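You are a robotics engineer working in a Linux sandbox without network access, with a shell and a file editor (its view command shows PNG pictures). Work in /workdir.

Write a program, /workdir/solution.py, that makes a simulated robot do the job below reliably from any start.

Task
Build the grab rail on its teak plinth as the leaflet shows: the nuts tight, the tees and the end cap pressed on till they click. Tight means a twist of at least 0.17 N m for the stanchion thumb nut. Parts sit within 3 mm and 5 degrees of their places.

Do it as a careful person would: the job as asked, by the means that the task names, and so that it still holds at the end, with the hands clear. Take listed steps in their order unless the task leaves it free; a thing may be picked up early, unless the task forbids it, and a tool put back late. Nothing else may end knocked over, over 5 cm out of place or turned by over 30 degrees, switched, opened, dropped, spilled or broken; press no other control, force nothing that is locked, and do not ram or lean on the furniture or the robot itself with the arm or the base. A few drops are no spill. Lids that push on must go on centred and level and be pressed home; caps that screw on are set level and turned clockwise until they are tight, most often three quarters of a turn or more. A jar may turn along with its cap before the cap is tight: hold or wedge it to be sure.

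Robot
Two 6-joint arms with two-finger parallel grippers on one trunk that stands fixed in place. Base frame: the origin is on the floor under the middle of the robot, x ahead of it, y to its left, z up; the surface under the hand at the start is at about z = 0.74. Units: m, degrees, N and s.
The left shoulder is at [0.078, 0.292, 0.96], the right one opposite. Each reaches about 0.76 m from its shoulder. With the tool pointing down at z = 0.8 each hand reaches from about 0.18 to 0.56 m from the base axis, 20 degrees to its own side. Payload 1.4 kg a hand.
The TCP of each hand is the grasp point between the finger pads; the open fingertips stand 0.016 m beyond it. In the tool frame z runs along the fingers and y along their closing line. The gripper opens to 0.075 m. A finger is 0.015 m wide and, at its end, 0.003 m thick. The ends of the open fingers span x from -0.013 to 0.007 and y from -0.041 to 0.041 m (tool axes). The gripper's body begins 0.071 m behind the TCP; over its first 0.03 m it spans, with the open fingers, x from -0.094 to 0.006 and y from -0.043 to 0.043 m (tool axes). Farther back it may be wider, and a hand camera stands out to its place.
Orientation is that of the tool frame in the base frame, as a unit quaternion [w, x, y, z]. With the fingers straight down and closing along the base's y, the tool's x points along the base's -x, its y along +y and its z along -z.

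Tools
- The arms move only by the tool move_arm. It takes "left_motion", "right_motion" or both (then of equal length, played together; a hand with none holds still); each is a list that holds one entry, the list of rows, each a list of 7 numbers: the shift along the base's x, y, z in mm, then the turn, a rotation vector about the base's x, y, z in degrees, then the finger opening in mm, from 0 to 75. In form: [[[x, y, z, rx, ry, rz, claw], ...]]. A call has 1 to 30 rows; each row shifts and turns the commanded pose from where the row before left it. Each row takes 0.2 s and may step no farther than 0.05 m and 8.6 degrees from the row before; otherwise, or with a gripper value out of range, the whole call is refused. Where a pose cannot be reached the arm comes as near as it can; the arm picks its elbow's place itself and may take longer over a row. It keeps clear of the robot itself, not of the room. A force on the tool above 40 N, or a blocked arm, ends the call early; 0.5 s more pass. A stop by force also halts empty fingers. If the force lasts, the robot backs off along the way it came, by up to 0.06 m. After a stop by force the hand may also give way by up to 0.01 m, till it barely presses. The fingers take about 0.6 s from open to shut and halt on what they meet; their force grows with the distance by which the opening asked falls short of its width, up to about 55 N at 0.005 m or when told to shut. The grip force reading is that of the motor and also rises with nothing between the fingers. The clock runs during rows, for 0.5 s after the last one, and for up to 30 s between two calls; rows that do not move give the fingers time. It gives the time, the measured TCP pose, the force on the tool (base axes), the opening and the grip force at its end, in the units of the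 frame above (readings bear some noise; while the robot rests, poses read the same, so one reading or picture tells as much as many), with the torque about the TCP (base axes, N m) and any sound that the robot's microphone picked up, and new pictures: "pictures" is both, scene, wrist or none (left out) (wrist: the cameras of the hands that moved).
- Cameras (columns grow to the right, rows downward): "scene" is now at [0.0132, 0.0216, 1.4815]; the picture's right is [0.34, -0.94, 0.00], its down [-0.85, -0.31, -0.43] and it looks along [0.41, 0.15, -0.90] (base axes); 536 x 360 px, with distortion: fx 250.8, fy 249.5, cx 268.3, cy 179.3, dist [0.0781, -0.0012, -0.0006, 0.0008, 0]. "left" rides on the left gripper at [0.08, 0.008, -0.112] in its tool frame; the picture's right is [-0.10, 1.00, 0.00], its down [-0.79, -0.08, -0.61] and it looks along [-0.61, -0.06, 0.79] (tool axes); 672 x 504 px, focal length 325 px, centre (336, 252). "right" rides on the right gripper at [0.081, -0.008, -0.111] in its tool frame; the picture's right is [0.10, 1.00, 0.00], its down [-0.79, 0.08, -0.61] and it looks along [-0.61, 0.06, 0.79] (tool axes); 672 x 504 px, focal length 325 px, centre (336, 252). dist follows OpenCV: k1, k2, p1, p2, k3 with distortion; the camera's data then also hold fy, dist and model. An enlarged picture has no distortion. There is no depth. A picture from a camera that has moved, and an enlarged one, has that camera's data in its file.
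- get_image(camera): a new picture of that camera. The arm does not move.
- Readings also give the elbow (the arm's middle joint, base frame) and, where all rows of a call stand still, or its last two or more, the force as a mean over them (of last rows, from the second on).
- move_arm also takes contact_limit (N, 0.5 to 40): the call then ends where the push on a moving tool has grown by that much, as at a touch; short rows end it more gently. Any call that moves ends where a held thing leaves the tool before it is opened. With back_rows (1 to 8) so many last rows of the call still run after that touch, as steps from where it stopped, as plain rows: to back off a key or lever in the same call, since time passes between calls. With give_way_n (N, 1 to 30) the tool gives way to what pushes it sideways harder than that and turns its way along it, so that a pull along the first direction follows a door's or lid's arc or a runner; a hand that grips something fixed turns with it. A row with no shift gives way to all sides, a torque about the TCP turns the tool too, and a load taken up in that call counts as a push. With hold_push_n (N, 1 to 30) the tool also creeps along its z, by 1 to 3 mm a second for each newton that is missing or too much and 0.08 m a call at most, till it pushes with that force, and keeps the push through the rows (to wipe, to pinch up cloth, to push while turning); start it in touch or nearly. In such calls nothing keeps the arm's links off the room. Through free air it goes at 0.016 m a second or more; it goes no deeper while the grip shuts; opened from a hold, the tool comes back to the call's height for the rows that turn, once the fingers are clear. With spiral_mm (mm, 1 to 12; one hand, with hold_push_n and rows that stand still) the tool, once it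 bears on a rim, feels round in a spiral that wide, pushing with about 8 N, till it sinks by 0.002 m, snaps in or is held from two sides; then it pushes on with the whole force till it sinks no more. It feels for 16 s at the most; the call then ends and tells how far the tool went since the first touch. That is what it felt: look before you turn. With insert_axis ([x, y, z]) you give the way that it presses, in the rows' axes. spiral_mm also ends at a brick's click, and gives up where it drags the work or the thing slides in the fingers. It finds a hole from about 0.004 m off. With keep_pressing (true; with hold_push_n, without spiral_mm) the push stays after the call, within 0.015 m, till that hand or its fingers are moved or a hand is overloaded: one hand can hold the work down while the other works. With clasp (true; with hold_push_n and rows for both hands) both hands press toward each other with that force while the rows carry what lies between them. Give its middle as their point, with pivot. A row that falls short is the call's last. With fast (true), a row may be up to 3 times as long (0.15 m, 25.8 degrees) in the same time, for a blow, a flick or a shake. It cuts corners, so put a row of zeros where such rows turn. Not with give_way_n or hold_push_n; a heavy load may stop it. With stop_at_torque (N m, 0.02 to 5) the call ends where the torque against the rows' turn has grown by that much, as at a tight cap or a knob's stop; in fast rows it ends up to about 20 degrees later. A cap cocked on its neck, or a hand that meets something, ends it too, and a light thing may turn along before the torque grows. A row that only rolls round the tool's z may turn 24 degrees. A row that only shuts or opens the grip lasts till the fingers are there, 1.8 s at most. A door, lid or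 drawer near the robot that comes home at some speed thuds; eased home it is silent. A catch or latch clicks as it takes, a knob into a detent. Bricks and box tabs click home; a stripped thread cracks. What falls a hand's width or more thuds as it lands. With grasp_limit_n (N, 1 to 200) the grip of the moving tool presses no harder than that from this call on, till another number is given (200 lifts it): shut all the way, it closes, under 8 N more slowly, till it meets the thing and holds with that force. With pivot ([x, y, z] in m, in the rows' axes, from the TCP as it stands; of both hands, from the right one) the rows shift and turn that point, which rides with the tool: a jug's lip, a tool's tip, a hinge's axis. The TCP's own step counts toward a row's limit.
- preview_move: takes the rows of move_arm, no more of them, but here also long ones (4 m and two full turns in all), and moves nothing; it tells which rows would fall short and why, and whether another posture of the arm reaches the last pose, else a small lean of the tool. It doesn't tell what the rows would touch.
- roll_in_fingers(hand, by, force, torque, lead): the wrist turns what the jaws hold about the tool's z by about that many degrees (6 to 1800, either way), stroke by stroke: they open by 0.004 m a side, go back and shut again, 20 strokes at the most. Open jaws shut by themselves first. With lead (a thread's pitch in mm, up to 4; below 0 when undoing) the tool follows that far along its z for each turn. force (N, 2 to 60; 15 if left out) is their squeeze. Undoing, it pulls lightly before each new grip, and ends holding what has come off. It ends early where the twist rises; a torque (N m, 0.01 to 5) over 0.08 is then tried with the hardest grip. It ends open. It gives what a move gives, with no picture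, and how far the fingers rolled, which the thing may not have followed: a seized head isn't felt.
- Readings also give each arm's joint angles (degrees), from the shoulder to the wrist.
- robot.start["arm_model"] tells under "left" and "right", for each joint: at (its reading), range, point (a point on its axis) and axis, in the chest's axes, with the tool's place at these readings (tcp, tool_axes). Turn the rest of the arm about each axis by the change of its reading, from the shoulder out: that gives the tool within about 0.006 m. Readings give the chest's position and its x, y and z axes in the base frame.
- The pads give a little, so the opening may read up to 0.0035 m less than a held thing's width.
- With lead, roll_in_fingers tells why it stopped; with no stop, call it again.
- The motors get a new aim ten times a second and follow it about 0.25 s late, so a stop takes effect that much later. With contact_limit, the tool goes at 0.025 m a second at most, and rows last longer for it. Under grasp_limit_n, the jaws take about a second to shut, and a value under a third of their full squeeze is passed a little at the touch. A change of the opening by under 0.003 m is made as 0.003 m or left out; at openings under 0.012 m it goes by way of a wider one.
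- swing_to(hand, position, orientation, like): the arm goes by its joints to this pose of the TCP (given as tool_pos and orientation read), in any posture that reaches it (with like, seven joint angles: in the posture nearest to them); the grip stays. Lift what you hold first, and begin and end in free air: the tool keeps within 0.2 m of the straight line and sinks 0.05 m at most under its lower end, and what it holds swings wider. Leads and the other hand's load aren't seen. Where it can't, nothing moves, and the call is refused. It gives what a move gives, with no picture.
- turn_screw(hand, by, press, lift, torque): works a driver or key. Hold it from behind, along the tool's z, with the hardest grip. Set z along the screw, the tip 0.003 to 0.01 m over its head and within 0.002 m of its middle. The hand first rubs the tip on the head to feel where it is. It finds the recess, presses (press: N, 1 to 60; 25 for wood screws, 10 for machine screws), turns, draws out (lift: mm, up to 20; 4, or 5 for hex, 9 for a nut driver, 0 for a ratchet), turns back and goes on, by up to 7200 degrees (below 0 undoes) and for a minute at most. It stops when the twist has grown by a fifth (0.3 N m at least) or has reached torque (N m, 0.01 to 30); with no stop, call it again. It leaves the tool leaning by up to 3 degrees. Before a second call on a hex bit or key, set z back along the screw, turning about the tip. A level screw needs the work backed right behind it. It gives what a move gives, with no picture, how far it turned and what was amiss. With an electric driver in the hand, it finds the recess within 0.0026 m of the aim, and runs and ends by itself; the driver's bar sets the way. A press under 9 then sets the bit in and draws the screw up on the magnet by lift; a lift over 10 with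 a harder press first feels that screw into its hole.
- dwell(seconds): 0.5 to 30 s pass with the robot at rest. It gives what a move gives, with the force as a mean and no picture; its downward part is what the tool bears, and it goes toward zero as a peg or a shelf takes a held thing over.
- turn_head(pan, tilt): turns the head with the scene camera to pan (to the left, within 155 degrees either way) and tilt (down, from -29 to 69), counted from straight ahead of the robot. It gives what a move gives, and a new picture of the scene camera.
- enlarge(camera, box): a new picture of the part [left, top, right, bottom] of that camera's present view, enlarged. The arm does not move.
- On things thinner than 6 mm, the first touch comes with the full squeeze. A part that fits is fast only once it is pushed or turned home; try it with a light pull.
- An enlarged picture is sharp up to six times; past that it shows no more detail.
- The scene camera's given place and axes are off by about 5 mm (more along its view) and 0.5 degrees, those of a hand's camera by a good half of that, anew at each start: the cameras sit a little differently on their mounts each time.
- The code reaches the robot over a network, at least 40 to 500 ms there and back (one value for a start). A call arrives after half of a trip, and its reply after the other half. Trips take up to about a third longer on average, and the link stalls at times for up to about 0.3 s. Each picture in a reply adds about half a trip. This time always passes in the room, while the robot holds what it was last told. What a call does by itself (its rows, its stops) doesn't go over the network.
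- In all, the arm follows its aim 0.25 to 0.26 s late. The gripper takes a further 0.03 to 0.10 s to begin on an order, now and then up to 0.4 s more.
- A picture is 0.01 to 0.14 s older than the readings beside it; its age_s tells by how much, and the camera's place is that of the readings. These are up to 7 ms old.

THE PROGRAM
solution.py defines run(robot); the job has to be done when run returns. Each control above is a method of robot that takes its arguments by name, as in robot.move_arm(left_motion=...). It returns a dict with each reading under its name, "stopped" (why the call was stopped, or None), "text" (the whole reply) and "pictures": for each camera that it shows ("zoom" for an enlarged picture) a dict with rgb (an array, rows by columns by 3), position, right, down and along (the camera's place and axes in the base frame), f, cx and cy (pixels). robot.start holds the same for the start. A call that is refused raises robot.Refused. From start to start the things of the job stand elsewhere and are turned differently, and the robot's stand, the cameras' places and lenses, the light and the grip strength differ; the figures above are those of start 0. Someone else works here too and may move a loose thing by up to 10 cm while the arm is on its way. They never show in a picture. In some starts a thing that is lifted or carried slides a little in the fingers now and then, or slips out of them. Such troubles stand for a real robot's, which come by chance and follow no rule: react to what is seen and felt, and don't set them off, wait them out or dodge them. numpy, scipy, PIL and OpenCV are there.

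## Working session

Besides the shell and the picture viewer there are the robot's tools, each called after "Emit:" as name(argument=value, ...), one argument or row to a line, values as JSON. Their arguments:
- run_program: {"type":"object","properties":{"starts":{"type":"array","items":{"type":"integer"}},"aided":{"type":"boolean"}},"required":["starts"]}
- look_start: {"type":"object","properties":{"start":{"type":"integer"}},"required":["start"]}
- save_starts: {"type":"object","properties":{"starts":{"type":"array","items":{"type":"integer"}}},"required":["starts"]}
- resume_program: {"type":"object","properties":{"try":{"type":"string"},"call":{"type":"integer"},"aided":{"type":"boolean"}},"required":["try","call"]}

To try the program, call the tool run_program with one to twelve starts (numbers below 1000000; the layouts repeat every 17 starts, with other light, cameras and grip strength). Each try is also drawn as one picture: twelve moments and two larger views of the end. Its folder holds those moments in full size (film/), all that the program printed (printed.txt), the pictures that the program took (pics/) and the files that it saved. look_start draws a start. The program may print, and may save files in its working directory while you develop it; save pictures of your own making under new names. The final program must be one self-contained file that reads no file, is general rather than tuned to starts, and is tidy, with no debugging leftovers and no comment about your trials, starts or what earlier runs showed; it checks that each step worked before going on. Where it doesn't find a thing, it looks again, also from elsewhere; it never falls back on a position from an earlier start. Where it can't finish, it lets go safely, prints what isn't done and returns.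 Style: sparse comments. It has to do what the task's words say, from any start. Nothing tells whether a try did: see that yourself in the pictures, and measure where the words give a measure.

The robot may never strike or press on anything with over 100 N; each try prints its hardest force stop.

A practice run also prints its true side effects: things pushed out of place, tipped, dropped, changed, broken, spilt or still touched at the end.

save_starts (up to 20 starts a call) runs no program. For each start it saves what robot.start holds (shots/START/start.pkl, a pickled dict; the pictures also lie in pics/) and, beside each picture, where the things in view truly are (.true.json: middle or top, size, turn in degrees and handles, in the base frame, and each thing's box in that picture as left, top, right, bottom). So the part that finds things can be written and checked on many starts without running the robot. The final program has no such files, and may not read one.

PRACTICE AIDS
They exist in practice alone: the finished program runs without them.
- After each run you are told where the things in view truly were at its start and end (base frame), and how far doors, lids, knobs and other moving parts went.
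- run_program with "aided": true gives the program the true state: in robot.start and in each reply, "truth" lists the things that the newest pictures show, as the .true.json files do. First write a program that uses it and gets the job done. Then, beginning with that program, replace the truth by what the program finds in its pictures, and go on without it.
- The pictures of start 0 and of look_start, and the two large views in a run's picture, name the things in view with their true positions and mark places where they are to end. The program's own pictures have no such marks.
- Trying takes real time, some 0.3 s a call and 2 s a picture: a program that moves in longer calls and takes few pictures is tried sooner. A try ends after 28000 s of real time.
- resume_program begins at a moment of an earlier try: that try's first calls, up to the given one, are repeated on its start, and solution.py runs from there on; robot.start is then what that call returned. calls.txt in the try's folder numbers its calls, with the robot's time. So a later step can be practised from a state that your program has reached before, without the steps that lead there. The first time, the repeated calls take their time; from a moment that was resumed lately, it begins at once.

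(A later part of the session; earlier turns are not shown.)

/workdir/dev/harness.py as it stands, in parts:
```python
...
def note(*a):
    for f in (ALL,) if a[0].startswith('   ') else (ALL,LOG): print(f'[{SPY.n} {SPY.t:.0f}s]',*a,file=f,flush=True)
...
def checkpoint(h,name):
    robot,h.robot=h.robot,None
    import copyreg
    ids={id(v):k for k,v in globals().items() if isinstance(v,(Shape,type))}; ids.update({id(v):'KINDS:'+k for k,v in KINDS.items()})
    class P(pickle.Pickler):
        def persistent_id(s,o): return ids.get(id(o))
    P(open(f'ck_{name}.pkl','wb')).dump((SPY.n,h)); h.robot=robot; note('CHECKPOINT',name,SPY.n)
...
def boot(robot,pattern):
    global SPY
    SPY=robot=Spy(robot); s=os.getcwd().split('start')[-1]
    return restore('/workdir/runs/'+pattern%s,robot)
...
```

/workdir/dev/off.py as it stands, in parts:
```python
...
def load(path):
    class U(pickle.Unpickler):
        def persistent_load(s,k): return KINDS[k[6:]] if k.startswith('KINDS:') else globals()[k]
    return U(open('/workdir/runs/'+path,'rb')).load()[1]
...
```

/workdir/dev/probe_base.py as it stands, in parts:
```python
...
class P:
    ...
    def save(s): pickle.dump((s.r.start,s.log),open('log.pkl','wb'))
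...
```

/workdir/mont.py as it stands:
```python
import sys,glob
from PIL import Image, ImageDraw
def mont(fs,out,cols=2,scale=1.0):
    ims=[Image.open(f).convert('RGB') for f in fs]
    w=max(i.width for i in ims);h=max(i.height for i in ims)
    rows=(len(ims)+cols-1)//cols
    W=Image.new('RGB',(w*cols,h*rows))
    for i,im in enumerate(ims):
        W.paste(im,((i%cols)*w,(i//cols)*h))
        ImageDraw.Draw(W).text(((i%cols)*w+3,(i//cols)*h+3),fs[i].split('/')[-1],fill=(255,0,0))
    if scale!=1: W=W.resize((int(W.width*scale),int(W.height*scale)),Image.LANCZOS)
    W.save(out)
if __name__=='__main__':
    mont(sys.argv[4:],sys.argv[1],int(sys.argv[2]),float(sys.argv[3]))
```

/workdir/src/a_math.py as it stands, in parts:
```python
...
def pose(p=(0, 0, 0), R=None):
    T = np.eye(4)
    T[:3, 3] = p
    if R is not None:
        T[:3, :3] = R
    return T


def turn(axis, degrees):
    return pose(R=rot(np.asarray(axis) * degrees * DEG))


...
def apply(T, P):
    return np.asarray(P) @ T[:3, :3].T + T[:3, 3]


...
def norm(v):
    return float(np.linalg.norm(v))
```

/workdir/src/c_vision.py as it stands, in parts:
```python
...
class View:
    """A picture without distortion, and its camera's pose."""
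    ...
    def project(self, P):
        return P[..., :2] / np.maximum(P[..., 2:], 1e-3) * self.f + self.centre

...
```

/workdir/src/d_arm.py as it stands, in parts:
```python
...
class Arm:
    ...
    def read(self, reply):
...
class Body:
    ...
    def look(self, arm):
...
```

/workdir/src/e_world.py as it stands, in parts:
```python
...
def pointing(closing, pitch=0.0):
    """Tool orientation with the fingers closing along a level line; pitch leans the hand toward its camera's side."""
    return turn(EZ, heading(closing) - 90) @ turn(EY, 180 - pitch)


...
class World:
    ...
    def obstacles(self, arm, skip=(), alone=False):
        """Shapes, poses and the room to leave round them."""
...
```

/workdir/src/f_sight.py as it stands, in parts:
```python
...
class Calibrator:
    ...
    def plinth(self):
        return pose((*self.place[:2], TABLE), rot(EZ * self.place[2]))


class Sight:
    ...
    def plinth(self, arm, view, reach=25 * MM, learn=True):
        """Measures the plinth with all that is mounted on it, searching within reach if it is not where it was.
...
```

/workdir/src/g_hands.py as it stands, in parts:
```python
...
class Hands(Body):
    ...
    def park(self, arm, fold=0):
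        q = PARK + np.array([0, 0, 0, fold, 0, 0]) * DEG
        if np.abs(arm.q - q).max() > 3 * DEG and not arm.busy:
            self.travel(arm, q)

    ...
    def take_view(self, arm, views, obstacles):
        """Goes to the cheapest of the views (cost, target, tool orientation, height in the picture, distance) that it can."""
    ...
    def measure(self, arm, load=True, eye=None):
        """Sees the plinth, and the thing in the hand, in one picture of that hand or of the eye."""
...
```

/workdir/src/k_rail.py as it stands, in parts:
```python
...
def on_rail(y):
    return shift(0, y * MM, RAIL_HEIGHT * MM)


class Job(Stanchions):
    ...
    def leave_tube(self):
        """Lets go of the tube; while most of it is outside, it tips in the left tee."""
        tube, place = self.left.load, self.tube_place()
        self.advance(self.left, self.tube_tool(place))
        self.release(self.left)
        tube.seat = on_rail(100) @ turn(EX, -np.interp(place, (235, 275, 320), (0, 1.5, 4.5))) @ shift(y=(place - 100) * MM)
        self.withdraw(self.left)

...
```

View /workdir/runs/043_start1/film.png

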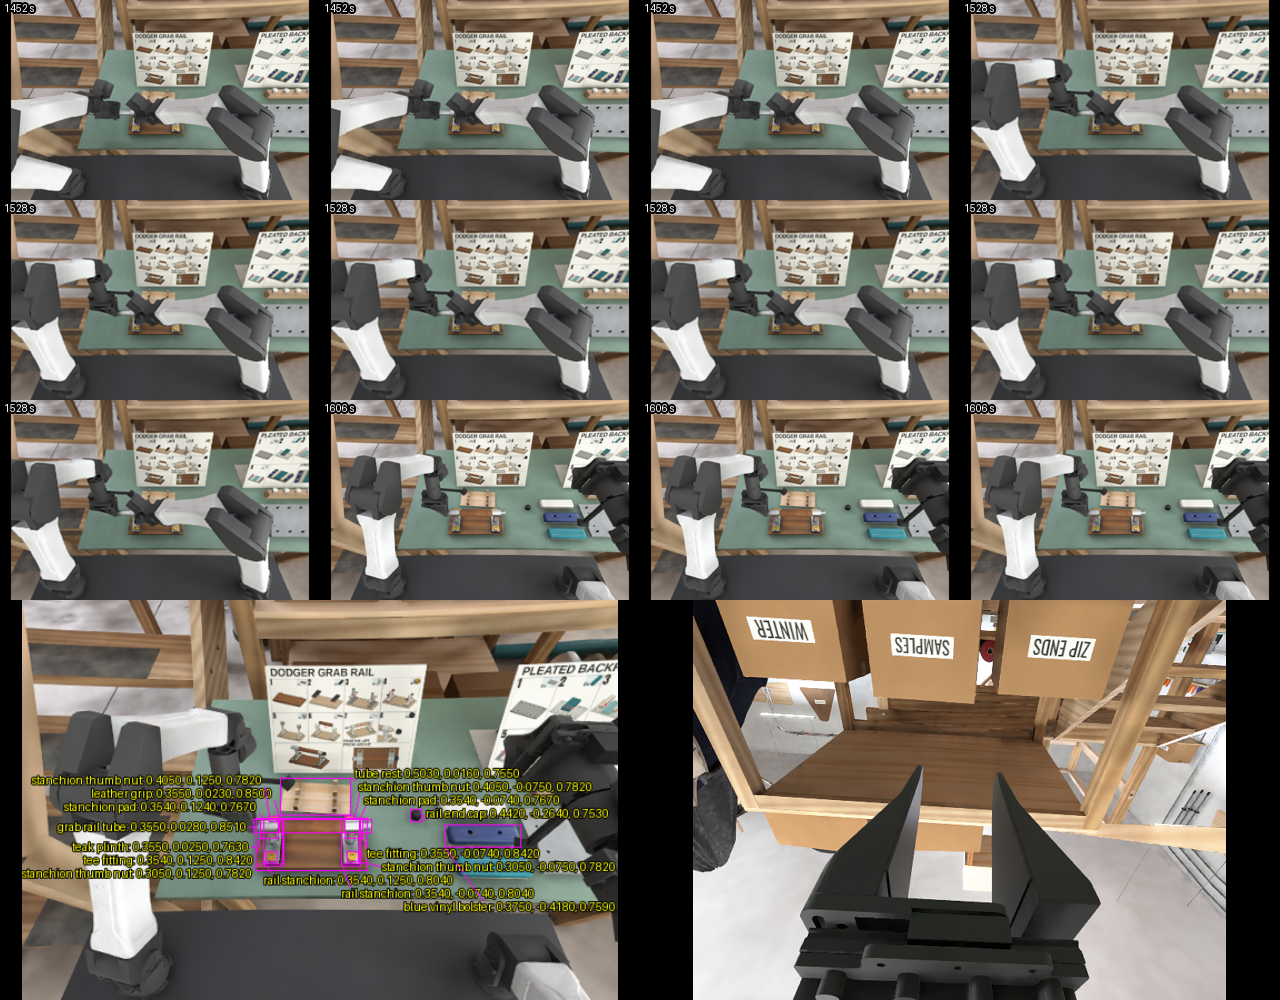

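```bash
cd /workdir && cat > solution.py <<'EOF'
import glob,traceback
for _f in sorted(glob.glob('/workdir/src/*.py'))+['/workdir/dev/harness.py']: exec(compile(open(_f).read(),_f,'exec'))
def zoom(h,centre,half,name):
    whole=View(h.robot.get_image(camera='scene')['pictures']['scene'])
    uv=whole.project(apply(inv(whole.pose),centre)); r=half*whole.f/norm(centre-whole.pose[:3,3])
    z=h.robot.enlarge(camera='scene',box=[int(uv[0]-1.4*r),int(uv[1]-r),int(uv[0]+1.4*r),int(uv[1]+r)])['pictures']['zoom']
    Image.fromarray(z['rgb']).save(name)
def run(robot):
    h=boot(robot,'043_start%s/ck_fail.pkl')
    L=h.left
    Image.fromarray(h.look(L).rgb.astype(np.uint8)).save('a0.png')
    zoom(h,apply(h.world.plinth.pose,(0,.1,.11)),.07,'a1.png')
    h.leave_tube()
    h.world.all('tube')[0].seat=on_rail(122)
    v=h.measure(L); Image.fromarray(v.rgb.astype(np.uint8)).save('a2.png')
    views=[]
    for k,y in enumerate((120,0,-120)):
        arm=L if y>=0 else h.right
        if y<0: h.park(L)
        views=[(abs(p+25)/20+abs(d-.17)*20,apply(h.world.plinth.pose,(0,y*MM,.112)),pose(R=h.world.plinth.pose[:3,:3])@pointing(EY,p),0.3,d) for p in range(-40,30,10) for d in (.17,.2,.23)]
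        arm.claw=75
        if h.take_view(arm,views,h.world.obstacles(arm)):
            v=h.measure(arm); Image.fromarray(v.rgb.astype(np.uint8)).save(f'b{k}.png'); pickle.dump((v,h.world.plinth.pose),open(f'b{k}.pkl','wb'))
    checkpoint(h,'end')
EOF
```

```text
(no output)
```

Emit:
resume_program(
  try="043_start1",
  call=746,
  aided=true,
)

```text
start 1: the program crashed; ended at 1618 s after 9 calls; force stops 0; side effects: none; picture: runs/044_start1/film.png
truly, at the start (base frame, m): teak plinth middle [0.355, 0.025, 0.763], turned -90.0 degrees; stanchion pad middle [0.345, 0.222, 0.744], turned -91.0 degrees; rail stanchion middle [0.341, 0.292, 0.773], turned -84.0 degrees; stanchion pad middle [0.324, -0.204, 0.744], turned -103.0 degrees; rail stanchion middle [0.338, -0.282, 0.773], turned -93.0 degrees; leather grip middle [0.532, 0.015, 0.769], turned 176.0 degrees; grab rail tube middle [0.475, 0.027, 0.764], turned 176.0 degrees; tee fitting middle [0.57, 0.338, 0.755], turned 41.0 degrees; tee fitting middle [0.445, -0.162, 0.755], turned -105.0 degrees; stanchion thumb nut middle [0.445, 0.344, 0.747], turned -58.0 degrees; stanchion thumb nut middle [0.653, 0.214, 0.747], turned -174.0 degrees; stanchion thumb nut middle [0.565, -0.311, 0.747], turned 158.0 degrees; stanchion thumb nut middle [0.548, -0.124, 0.747], turned -65.0 degrees; rail end cap middle [0.442, -0.264, 0.753], turned 65.0 degrees; tube rest middle [0.504, 0.017, 0.755], turned -94.0 degrees; teal vinyl pleat middle [0.29, -0.418, 0.756], turned 0.0 degrees
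truly, at the end (base frame, m): teak plinth middle [0.355, 0.025, 0.763], turned -90.0 degrees; stanchion pad middle [0.354, 0.124, 0.767], turned -90.0 degrees; rail stanchion middle [0.354, 0.125, 0.804], turned -90.0 degrees; stanchion pad middle [0.354, -0.074, 0.767], turned -90.0 degrees; rail stanchion middle [0.354, -0.074, 0.804], turned -90.0 degrees; leather grip middle [0.355, 0.023, 0.85], turned 0.0 degrees; grab rail tube middle [0.355, 0.028, 0.851], turned 0.0 degrees; tee fitting middle [0.354, 0.125, 0.842], turned 90.0 degrees; tee fitting middle [0.355, -0.074, 0.842], turned 91.0 degrees; stanchion thumb nut middle [0.405, 0.125, 0.782], turned -111.0 degrees; stanchion thumb nut middle [0.305, 0.125, 0.782], turned 137.0 degrees; stanchion thumb nut middle [0.405, -0.075, 0.782], turned -136.0 degrees; stanchion thumb nut middle [0.305, -0.075, 0.782], turned -76.0 degrees; rail end cap middle [0.442, -0.264, 0.753], turned 65.0 degrees; tube rest middle [0.503, 0.016, 0.755], turned -94.0 degrees; grab rail leaflet middle [0.693, -0.063, 0.873], turned -90.0 degrees
Traceback (most recent call last):
  File "solution.py", line 23, in run
    v=h.measure(arm); Image.fromarray(v.rgb.astype(np.uint8)).save(f'b{k}.png'); pickle.dump((v,h.world.plinth.pose),open(f'b{k}.pkl','wb'))
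                                                                                 ~~~~~~~~~~~^^^^^^^^^^^^^^^^^^^^^^^^^^^^^^^^^^^^^^^^^^^^^^^^
_pickle.PicklingError: Can't pickle <class '<run_path>.View'>: import of module '<run_path>' failed
```

View /workdir/pics/leaf0.png

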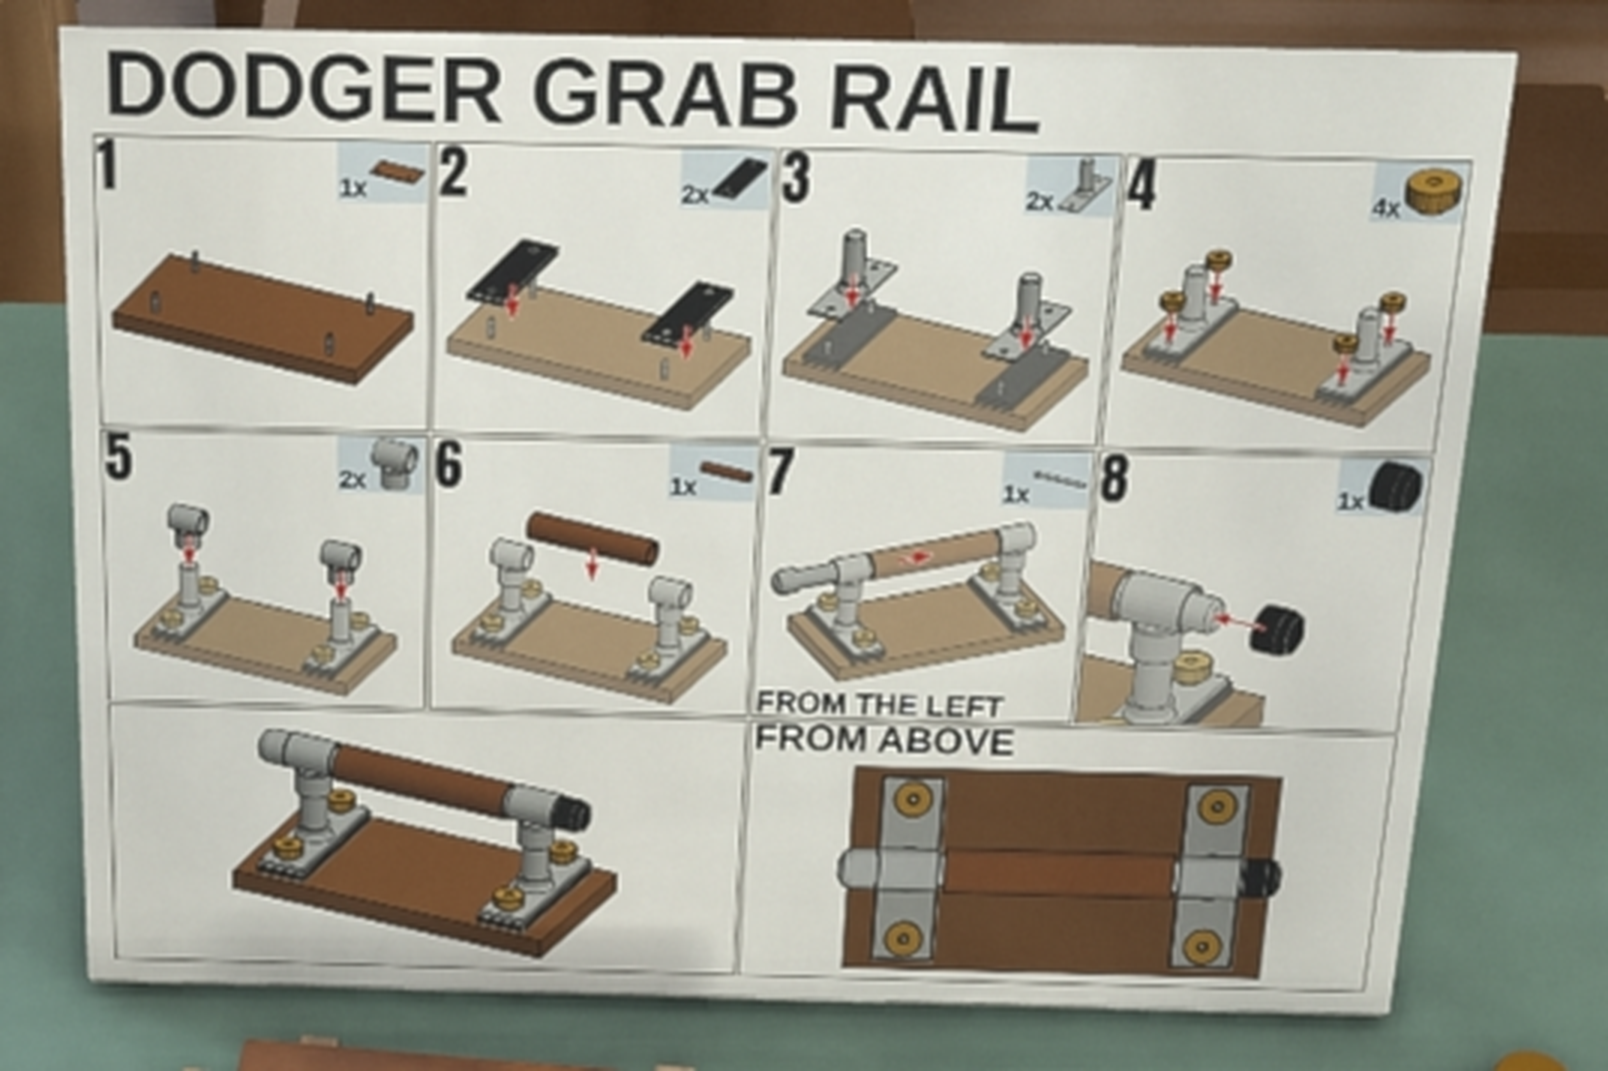

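```bash
cd /workdir && ls runs/044_start1 && cat runs/044_start1/notes.txt && python3 mont.py pics/m.png 2 1 runs/044_start1/a0.png runs/044_start1/a1.png runs/044_start1/a2.png runs/044_start1/b0.png
```

```text
a0.png
a1.png
a2.png
all.txt
b0.pkl
b0.png
calls.txt
film
film.png
fits
lag.txt
notes.txt
pics
printed.txt
solution.py
```

View /workdir/pics/m.png

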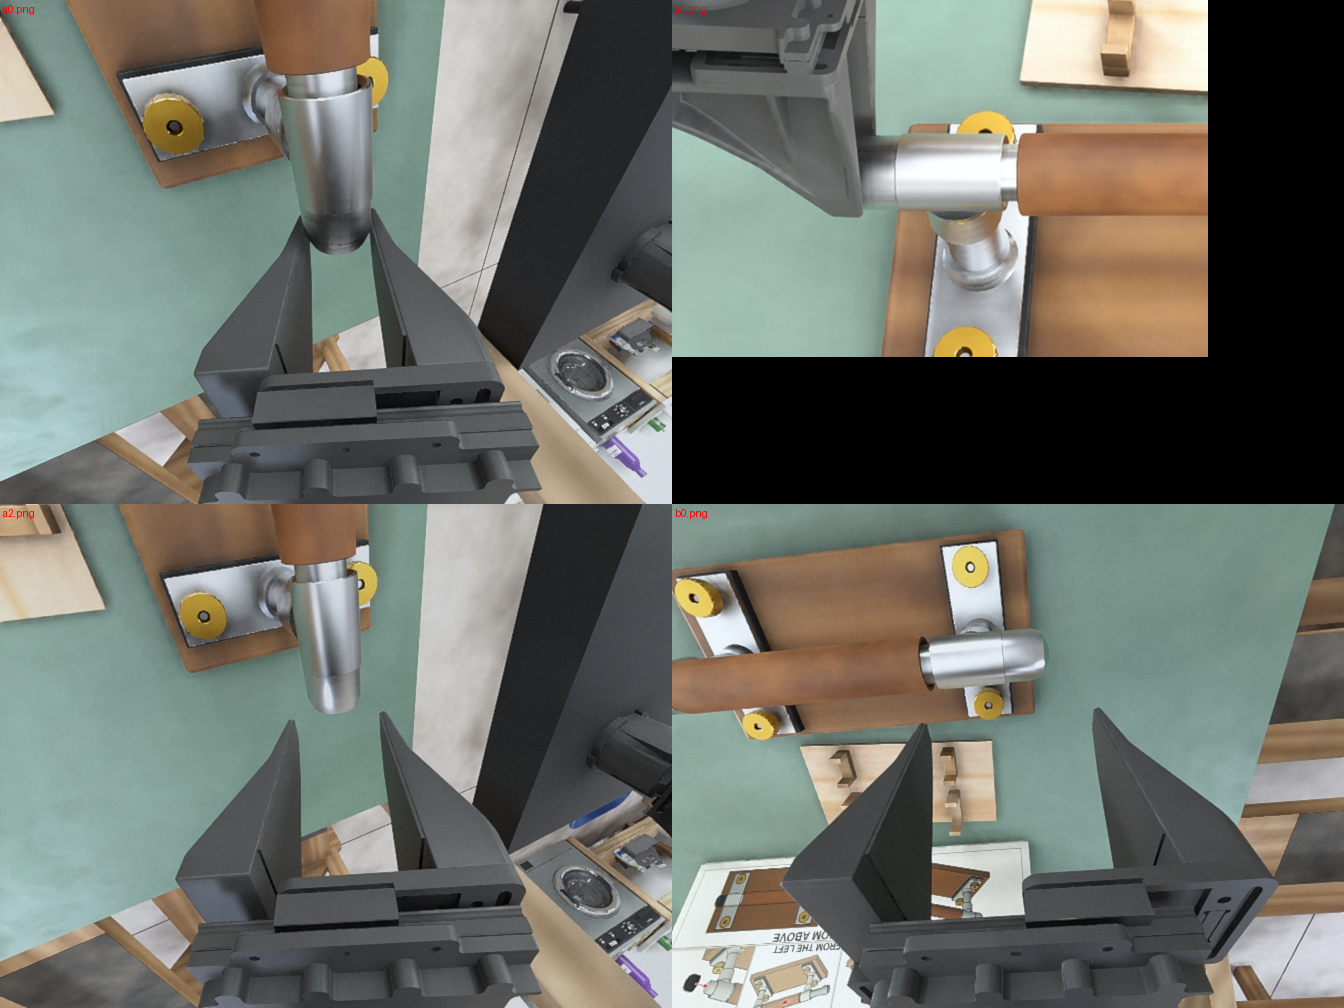

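```bash
cd /workdir
python3 - <<'EOF'
import json,glob
for f in sorted(glob.glob('/workdir/shots/1/pics/*scene*.true.json')):
    for t in json.load(open(f)) if isinstance(json.load(open(f)),list) else json.load(open(f)).get('things',[]):
        print(t)
EOF
cat > solution.py <<'EOF'
import glob,traceback
for _f in sorted(glob.glob('/workdir/src/*.py'))+['/workdir/dev/harness.py']: exec(compile(open(_f).read(),_f,'exec'))
def zoom(h,centre,half,name):
    whole=View(h.robot.get_image(camera='scene')['pictures']['scene'])
    uv=whole.project(apply(inv(whole.pose),centre)); r=half*whole.f/norm(centre-whole.pose[:3,3])
    z=h.robot.enlarge(camera='scene',box=[int(uv[0]-1.4*r),int(uv[1]-r),int(uv[0]+1.4*r),int(uv[1]+r)])['pictures']['zoom']
    Image.fromarray(z['rgb']).save(name)
def run(robot):
    h=boot(robot,'043_start%s/ck_fail.pkl')
    L=h.left
    h.leave_tube()
    h.world.all('tube')[0].seat=on_rail(120)
    h.park(L)
    zoom(h,apply(h.world.plinth.pose,(0,-.12,.11)),.05,'a1.png')
    for k,(y,sw) in enumerate(((0,0),(-125,0),(-125,60))):
        arm=h.right
        views=[(abs(p+25)/20+abs(d-.17)*20,apply(h.world.plinth.pose,(0,y*MM,.112)),pose(R=h.world.plinth.pose[:3,:3])@turn(EZ,sw)@pointing(EY,p if sw==0 else -p),0.3,d) for p in range(-40,30,10) for d in (.17,.2,.23)]
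        arm.claw=75
        if h.take_view(arm,views,h.world.obstacles(arm)):
            v=h.measure(arm); Image.fromarray(v.rgb.astype(np.uint8)).save(f'b{k}.png'); pickle.dump((v.__dict__,h.world.plinth.pose),open(f'b{k}.pkl','wb'))
            uv=v.project(apply(inv(v.pose)@h.world.plinth.pose,(0,y*MM,.112)))
            if k: Image.fromarray(h.robot.enlarge(camera='right',box=[int(uv[0]-84),int(uv[1]-63),int(uv[0]+84),int(uv[1]+63)])['pictures']['zoom']['rgb']).save(f'c{k}.png')
    note('truth',[t for t in h.robot.truth if 'tube' in t['name'] or 'grip' in t['name'] or 'plinth' in t['name']])
    checkpoint(h,'end')
EOF
```

```text
{'name': 'teak plinth', 'centre': [0.355, 0.025, 0.763], 'size': [0.28, 0.144, 0.046], 'yaw': -90.0, 'tilt': 0, 'foot_top_z': [0.74, 0.786], 'box': [220, 176, 319, 228]}
{'name': 'stanchion pad', 'centre': [0.345, 0.222, 0.744], 'size': [0.042, 0.132, 0.008], 'yaw': -91.0, 'tilt': 0, 'foot_top_z': [0.74, 0.748], 'box': [193, 181, 216, 223]}
{'name': 'rail stanchion', 'centre': [0.341, 0.292, 0.773], 'size': [0.038, 0.128, 0.066], 'yaw': -84.0, 'tilt': 0, 'foot_top_z': [0.74, 0.806], 'box': [171, 182, 190, 221]}
{'name': 'stanchion pad', 'centre': [0.324, -0.204, 0.744], 'size': [0.042, 0.132, 0.008], 'yaw': -103.0, 'tilt': 0, 'foot_top_z': [0.74, 0.748], 'box': [338, 195, 360, 241]}
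{'name': 'rail stanchion', 'centre': [0.338, -0.282, 0.773], 'size': [0.038, 0.128, 0.066], 'yaw': -93.0, 'tilt': 0, 'foot_top_z': [0.74, 0.806], 'box': [368, 195, 389, 237]}
{'name': 'leather grip', 'centre': [0.532, 0.015, 0.769], 'size': [0.032, 0.032, 0.152], 'yaw': 176.0, 'tilt': 90, 'foot_top_z': [0.752, 0.786], 'box': [253, 142, 302, 156]}
{'name': 'grab rail tube', 'centre': [0.475, 0.027, 0.764], 'size': [0.029, 0.029, 0.285], 'yaw': 176.0, 'tilt': 90, 'foot_top_z': [0.748, 0.78], 'box': [234, 156, 318, 174]}
{'name': 'tee fitting', 'centre': [0.57, 0.338, 0.755], 'size': [0.04, 0.03, 0.05], 'yaw': 41.0, 'tilt': 90, 'foot_top_z': [0.74, 0.77]}
{'name': 'tee fitting', 'centre': [0.445, -0.162, 0.755], 'size': [0.04, 0.03, 0.05], 'yaw': -105.0, 'tilt': 90, 'foot_top_z': [0.74, 0.77], 'box': [329, 169, 341, 187]}
{'name': 'stanchion thumb nut', 'centre': [0.445, 0.344, 0.747], 'size': [0.025, 0.025, 0.014], 'yaw': -58.0, 'tilt': 0, 'foot_top_z': [0.74, 0.754], 'box': [168, 165, 177, 173]}
{'name': 'stanchion thumb nut', 'centre': [0.653, 0.214, 0.747], 'size': [0.025, 0.025, 0.014], 'yaw': -174.0, 'tilt': 0, 'foot_top_z': [0.74, 0.754]}
{'name': 'stanchion thumb nut', 'centre': [0.565, -0.311, 0.747], 'size': [0.025, 0.025, 0.014], 'yaw': 158.0, 'tilt': 0, 'foot_top_z': [0.74, 0.754]}
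{'name': 'stanchion thumb nut', 'centre': [0.548, -0.124, 0.747], 'size': [0.025, 0.025, 0.014], 'yaw': -65.0, 'tilt': 0, 'foot_top_z': [0.74, 0.754], 'box': [315, 148, 319, 155]}
{'name': 'rail end cap', 'centre': [0.442, -0.264, 0.753], 'size': [0.029, 0.029, 0.026], 'yaw': 65.0, 'tilt': 0, 'foot_top_z': [0.74, 0.765]}
{'name': 'tube rest', 'centre': [0.504, 0.017, 0.755], 'size': [0.2, 0.104, 0.031], 'yaw': -94.0, 'tilt': 0, 'foot_top_z': [0.74, 0.771], 'box': [243, 141, 308, 179]}
{'name': 'teal vinyl pleat', 'centre': [0.29, -0.418, 0.756], 'size': [0.049, 0.17, 0.032], 'yaw': 0.0, 'tilt': 0, 'foot_top_z': [0.74, 0.772], 'box': [397, 222, 471, 246]}
```

Emit:
resume_program(
  try="043_start1",
  call=746,
  aided=true,
)

```text
start 1: the program ran to its end; ended at 1623 s after 11 calls; force stops 0; side effects: none; picture: runs/045_start1/film.png
truly, at the start (base frame, m): teak plinth middle [0.355, 0.025, 0.763], turned -90.0 degrees; stanchion pad middle [0.345, 0.222, 0.744], turned -91.0 degrees; rail stanchion middle [0.341, 0.292, 0.773], turned -84.0 degrees; stanchion pad middle [0.324, -0.204, 0.744], turned -103.0 degrees; rail stanchion middle [0.338, -0.282, 0.773], turned -93.0 degrees; leather grip middle [0.532, 0.015, 0.769], turned 176.0 degrees; grab rail tube middle [0.475, 0.027, 0.764], turned 176.0 degrees; tee fitting middle [0.57, 0.338, 0.755], turned 41.0 degrees; tee fitting middle [0.445, -0.162, 0.755], turned -105.0 degrees; stanchion thumb nut middle [0.445, 0.344, 0.747], turned -58.0 degrees; stanchion thumb nut middle [0.653, 0.214, 0.747], turned -174.0 degrees; stanchion thumb nut middle [0.565, -0.311, 0.747], turned 158.0 degrees; stanchion thumb nut middle [0.548, -0.124, 0.747], turned -65.0 degrees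; rail end cap middle [0.442, -0.264, 0.753], turned 65.0 degrees; tube rest middle [0.504, 0.017, 0.755], turned -94.0 degrees; teal vinyl pleat middle [0.29, -0.418, 0.756], turned 0.0 degrees
truly, at the end (base frame, m): teak plinth middle [0.355, 0.025, 0.763], turned -90.0 degrees; stanchion pad middle [0.354, 0.124, 0.767], turned -90.0 degrees; rail stanchion middle [0.354, 0.125, 0.804], turned -90.0 degrees; stanchion pad middle [0.354, -0.074, 0.767], turned -90.0 degrees; rail stanchion middle [0.354, -0.074, 0.804], turned -90.0 degrees; leather grip middle [0.355, 0.023, 0.85], turned 0.0 degrees; grab rail tube middle [0.355, 0.028, 0.851], turned -1.0 degrees; tee fitting middle [0.354, 0.125, 0.842], turned 90.0 degrees; tee fitting middle [0.355, -0.074, 0.842], turned 91.0 degrees; stanchion thumb nut middle [0.405, 0.125, 0.782], turned -111.0 degrees; stanchion thumb nut middle [0.305, 0.125, 0.782], turned 137.0 degrees; stanchion thumb nut middle [0.405, -0.075, 0.782], turned -136.0 degrees; stanchion thumb nut middle [0.305, -0.075, 0.782], turned -76.0 degrees; rail end cap middle [0.442, -0.264, 0.753], turned 65.0 degrees; tube rest middle [0.503, 0.016, 0.755], turned -94.0 degrees; grab rail leaflet middle [0.693, -0.063, 0.873], turned -90.0 degrees
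```

```bash
cd /workdir && cat runs/045_start1/notes.txt; cd runs/045_start1; python3 ../../mont.py ../../pics/m.png 3 0.8 a1.png b0.png b1.png c1.png b2.png c2.png
```

```text
[757 1621s] truth [{'name': 'teak plinth', 'centre': [0.355, 0.025, 0.763], 'size': [0.28, 0.144, 0.046], 'yaw': -90.0, 'tilt': 0, 'foot_top_z': [0.74, 0.786]}, {'name': 'leather grip', 'centre': [0.355, 0.023, 0.85], 'size': [0.032, 0.032, 0.152], 'yaw': 0.0, 'tilt': 90, 'foot_top_z': [0.831, 0.868]}, {'name': 'grab rail tube', 'centre': [0.355, 0.028, 0.851], 'size': [0.029, 0.029, 0.285], 'yaw': -1.0, 'tilt': 90, 'foot_top_z': [0.835, 0.867]}, {'name': 'tube rest', 'centre': [0.503, 0.016, 0.755], 'size': [0.2, 0.104, 0.031], 'yaw': -94.0, 'tilt': 0, 'foot_top_z': [0.74, 0.771]}]
[757 1621s] CHECKPOINT end 757Traceback (most recent call last):
  File "/workdir/runs/045_start1/../../mont.py", line 14, in <module>
    mont(sys.argv[4:],sys.argv[1],int(sys.argv[2]),float(sys.argv[3]))
    ~~~~^^^^^^^^^^^^^^^^^^^^^^^^^^^^^^^^^^^^^^^^^^^^^^^^^^^^^^^^^^^^^^
  File "/workdir/runs/045_start1/../../mont.py", line 4, in mont
    ims=[Image.open(f).convert('RGB') for f in fs]
         ~~~~~~~~~~^^^
    fp = builtins.open(filename, "rb")
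FileNotFoundError: [Errno 2] No such file or directory: 'b0.png'
```

View /workdir/pics/m.png

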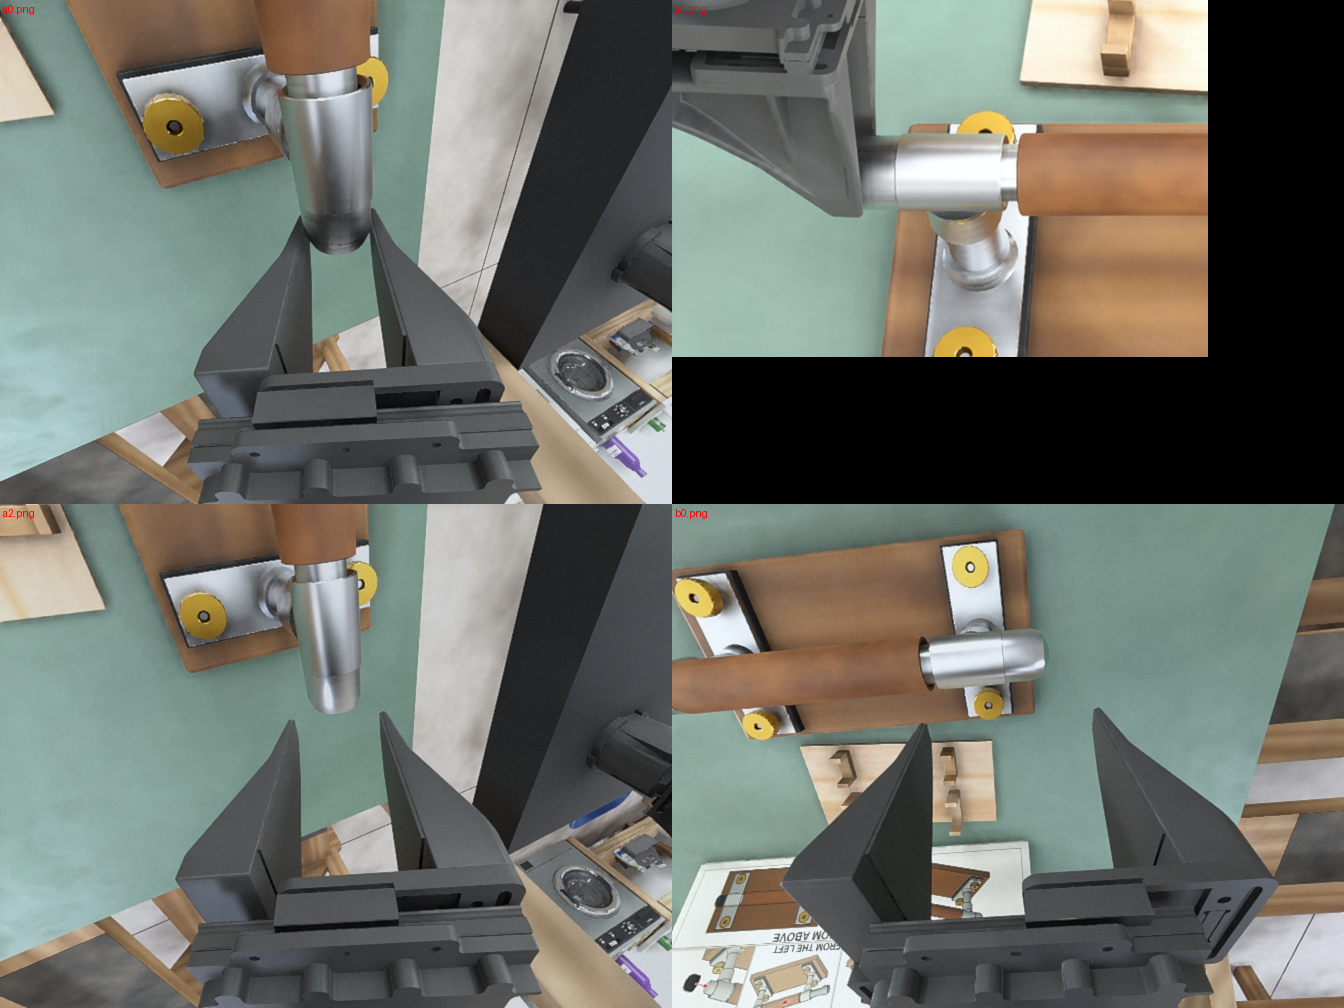

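```bash
cd /workdir/runs/045_start1; ls *.png; python3 ../../mont.py ../../pics/m.png 2 1 $(ls a1.png b?.png c?.png 2>/dev/null)
```

```text
a1.png
b1.png
b2.png
c1.png
c2.png
film.png
```

View /workdir/pics/m.png

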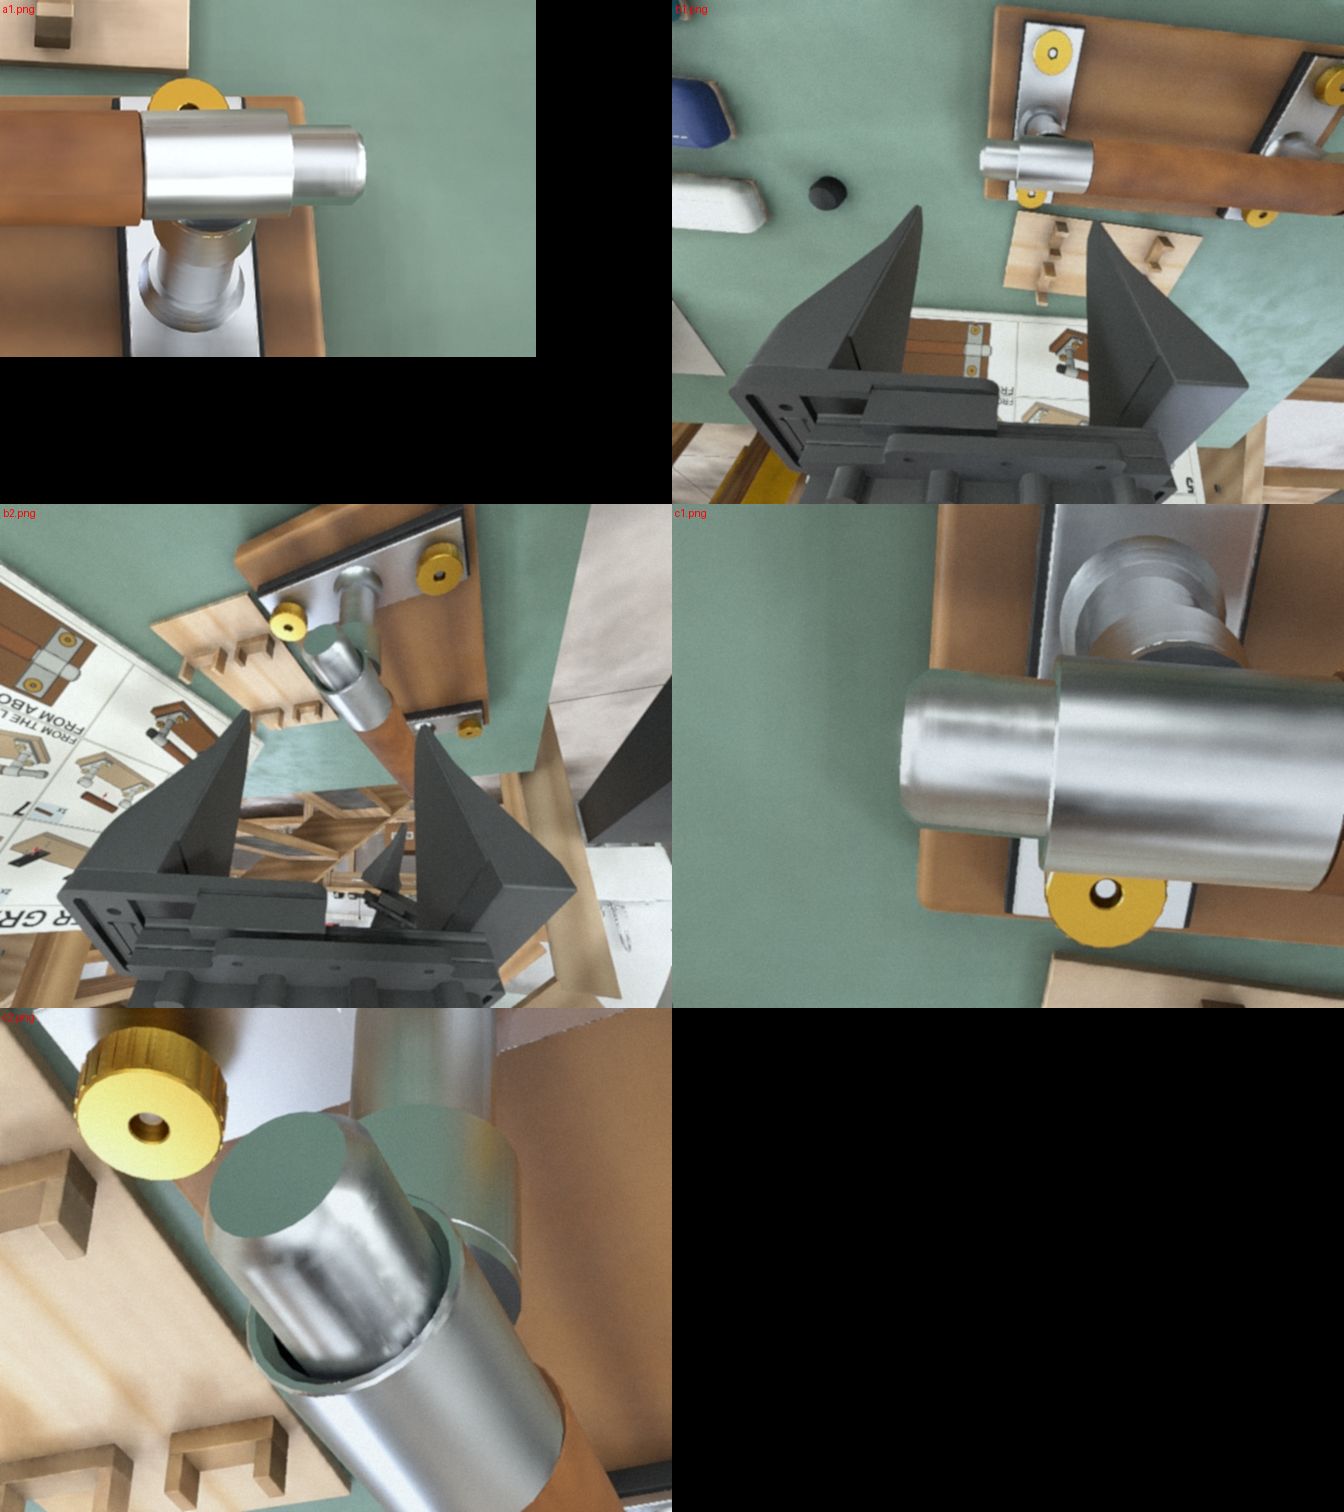

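```bash
cd /workdir/runs/043_start1; ls fits; grep -n "fit tube" all.txt | awk -F'[][]' '{print $2}' | sort | uniq -c; grep "^\[709" all.txt | head -20; python3 ../../mont.py ../../pics/m.png 2 1 $(ls fits/*.jpg | head -4)
```

```text
0687.jpg
0709.jpg
0719.jpg
     15 687 1468s
     15 709 1515s
[709 1515s]    fit plinth share 0.80 n 107 [ 0.3  1.6 -1.1] [ 0.  -0.1  0.1]
[709 1515s]    fit tube share 0.63 n 16 [-0.1 -0.6 -0. ] [-0.   0.   0.1]
[709 1515s]    fit tube share 0.25 n 6 [ 0.1 -0.1 -0. ] [-0.   0.  -0.1]
[709 1515s]    fit tube share 0.63 n 16 [ 0.9 -0.6 -0. ] [-0.   0.  -0.7]
[709 1515s]    fit tube share 0.34 n 23 [-1.2 -0.4  0. ] [-0.   0.   0.2]
[709 1515s]    fit tube share 0.15 n 4 [ 0.2 -0.1 -0. ] [-0.   0.  -0.1]
[709 1515s]    fit tube share 0.45 n 11 [-0.1  1.3  0. ] [0.  0.  0.1]
[709 1515s]    fit tube share 0.14 n 3 [ 0.2 -0.  -0. ] [-0.   0.  -0.1]
[709 1515s]    fit tube share 0.27 n 7 [ 0.2  0.2 -0. ] [-0.  -0.  -0.1]
[709 1515s]    fit tube share 0.14 n 3 [-0.3 -0.   0. ] [ 0.  -0.   0.2]
[709 1515s]    fit tube share 0.12 n 3 [ 0.2 -0.7 -0. ] [-0.  -0.  -0.2]
[709 1515s]    fit tube share 0.66 n 46 [-0.4 -0.4  0. ] [-0.   0.  -0.1]
[709 1515s]    fit tube share 0.42 n 29 [ 0.7 -0.2 -0. ] [ 0.  -0.   0.2]
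[709 1515s]    fit tube share 0.43 n 30 [ 0.4  0.5 -0. ] [ 0. -0. -0.]
[709 1515s]    fit tube share 0.31 n 21 [-1.1 -0.1  0. ] [ 0.  -0.   0.3]
[709 1515s]    fit tube share 0.31 n 21 [ 0.9  0.3 -0. ] [-0.  -0.  -0.4]
[709 1515s]    fit share 0.63 n 16 [-0.1 -0.6 -0. ] [-0.   0.   0.1]
[709 1515s]    fit share 0.56 n 14 [-1.1 -0.5  0. ] [ 0.  -0.   0.9]
[709 1515s]    fit share 0.63 n 16 [ 0.9 -0.6 -0. ] [-0.   0.  -0.7]
[709 1515s]    fit share 0.46 n 32 [-0.8 -0.2  0. ] [0.  0.  0.9]
```

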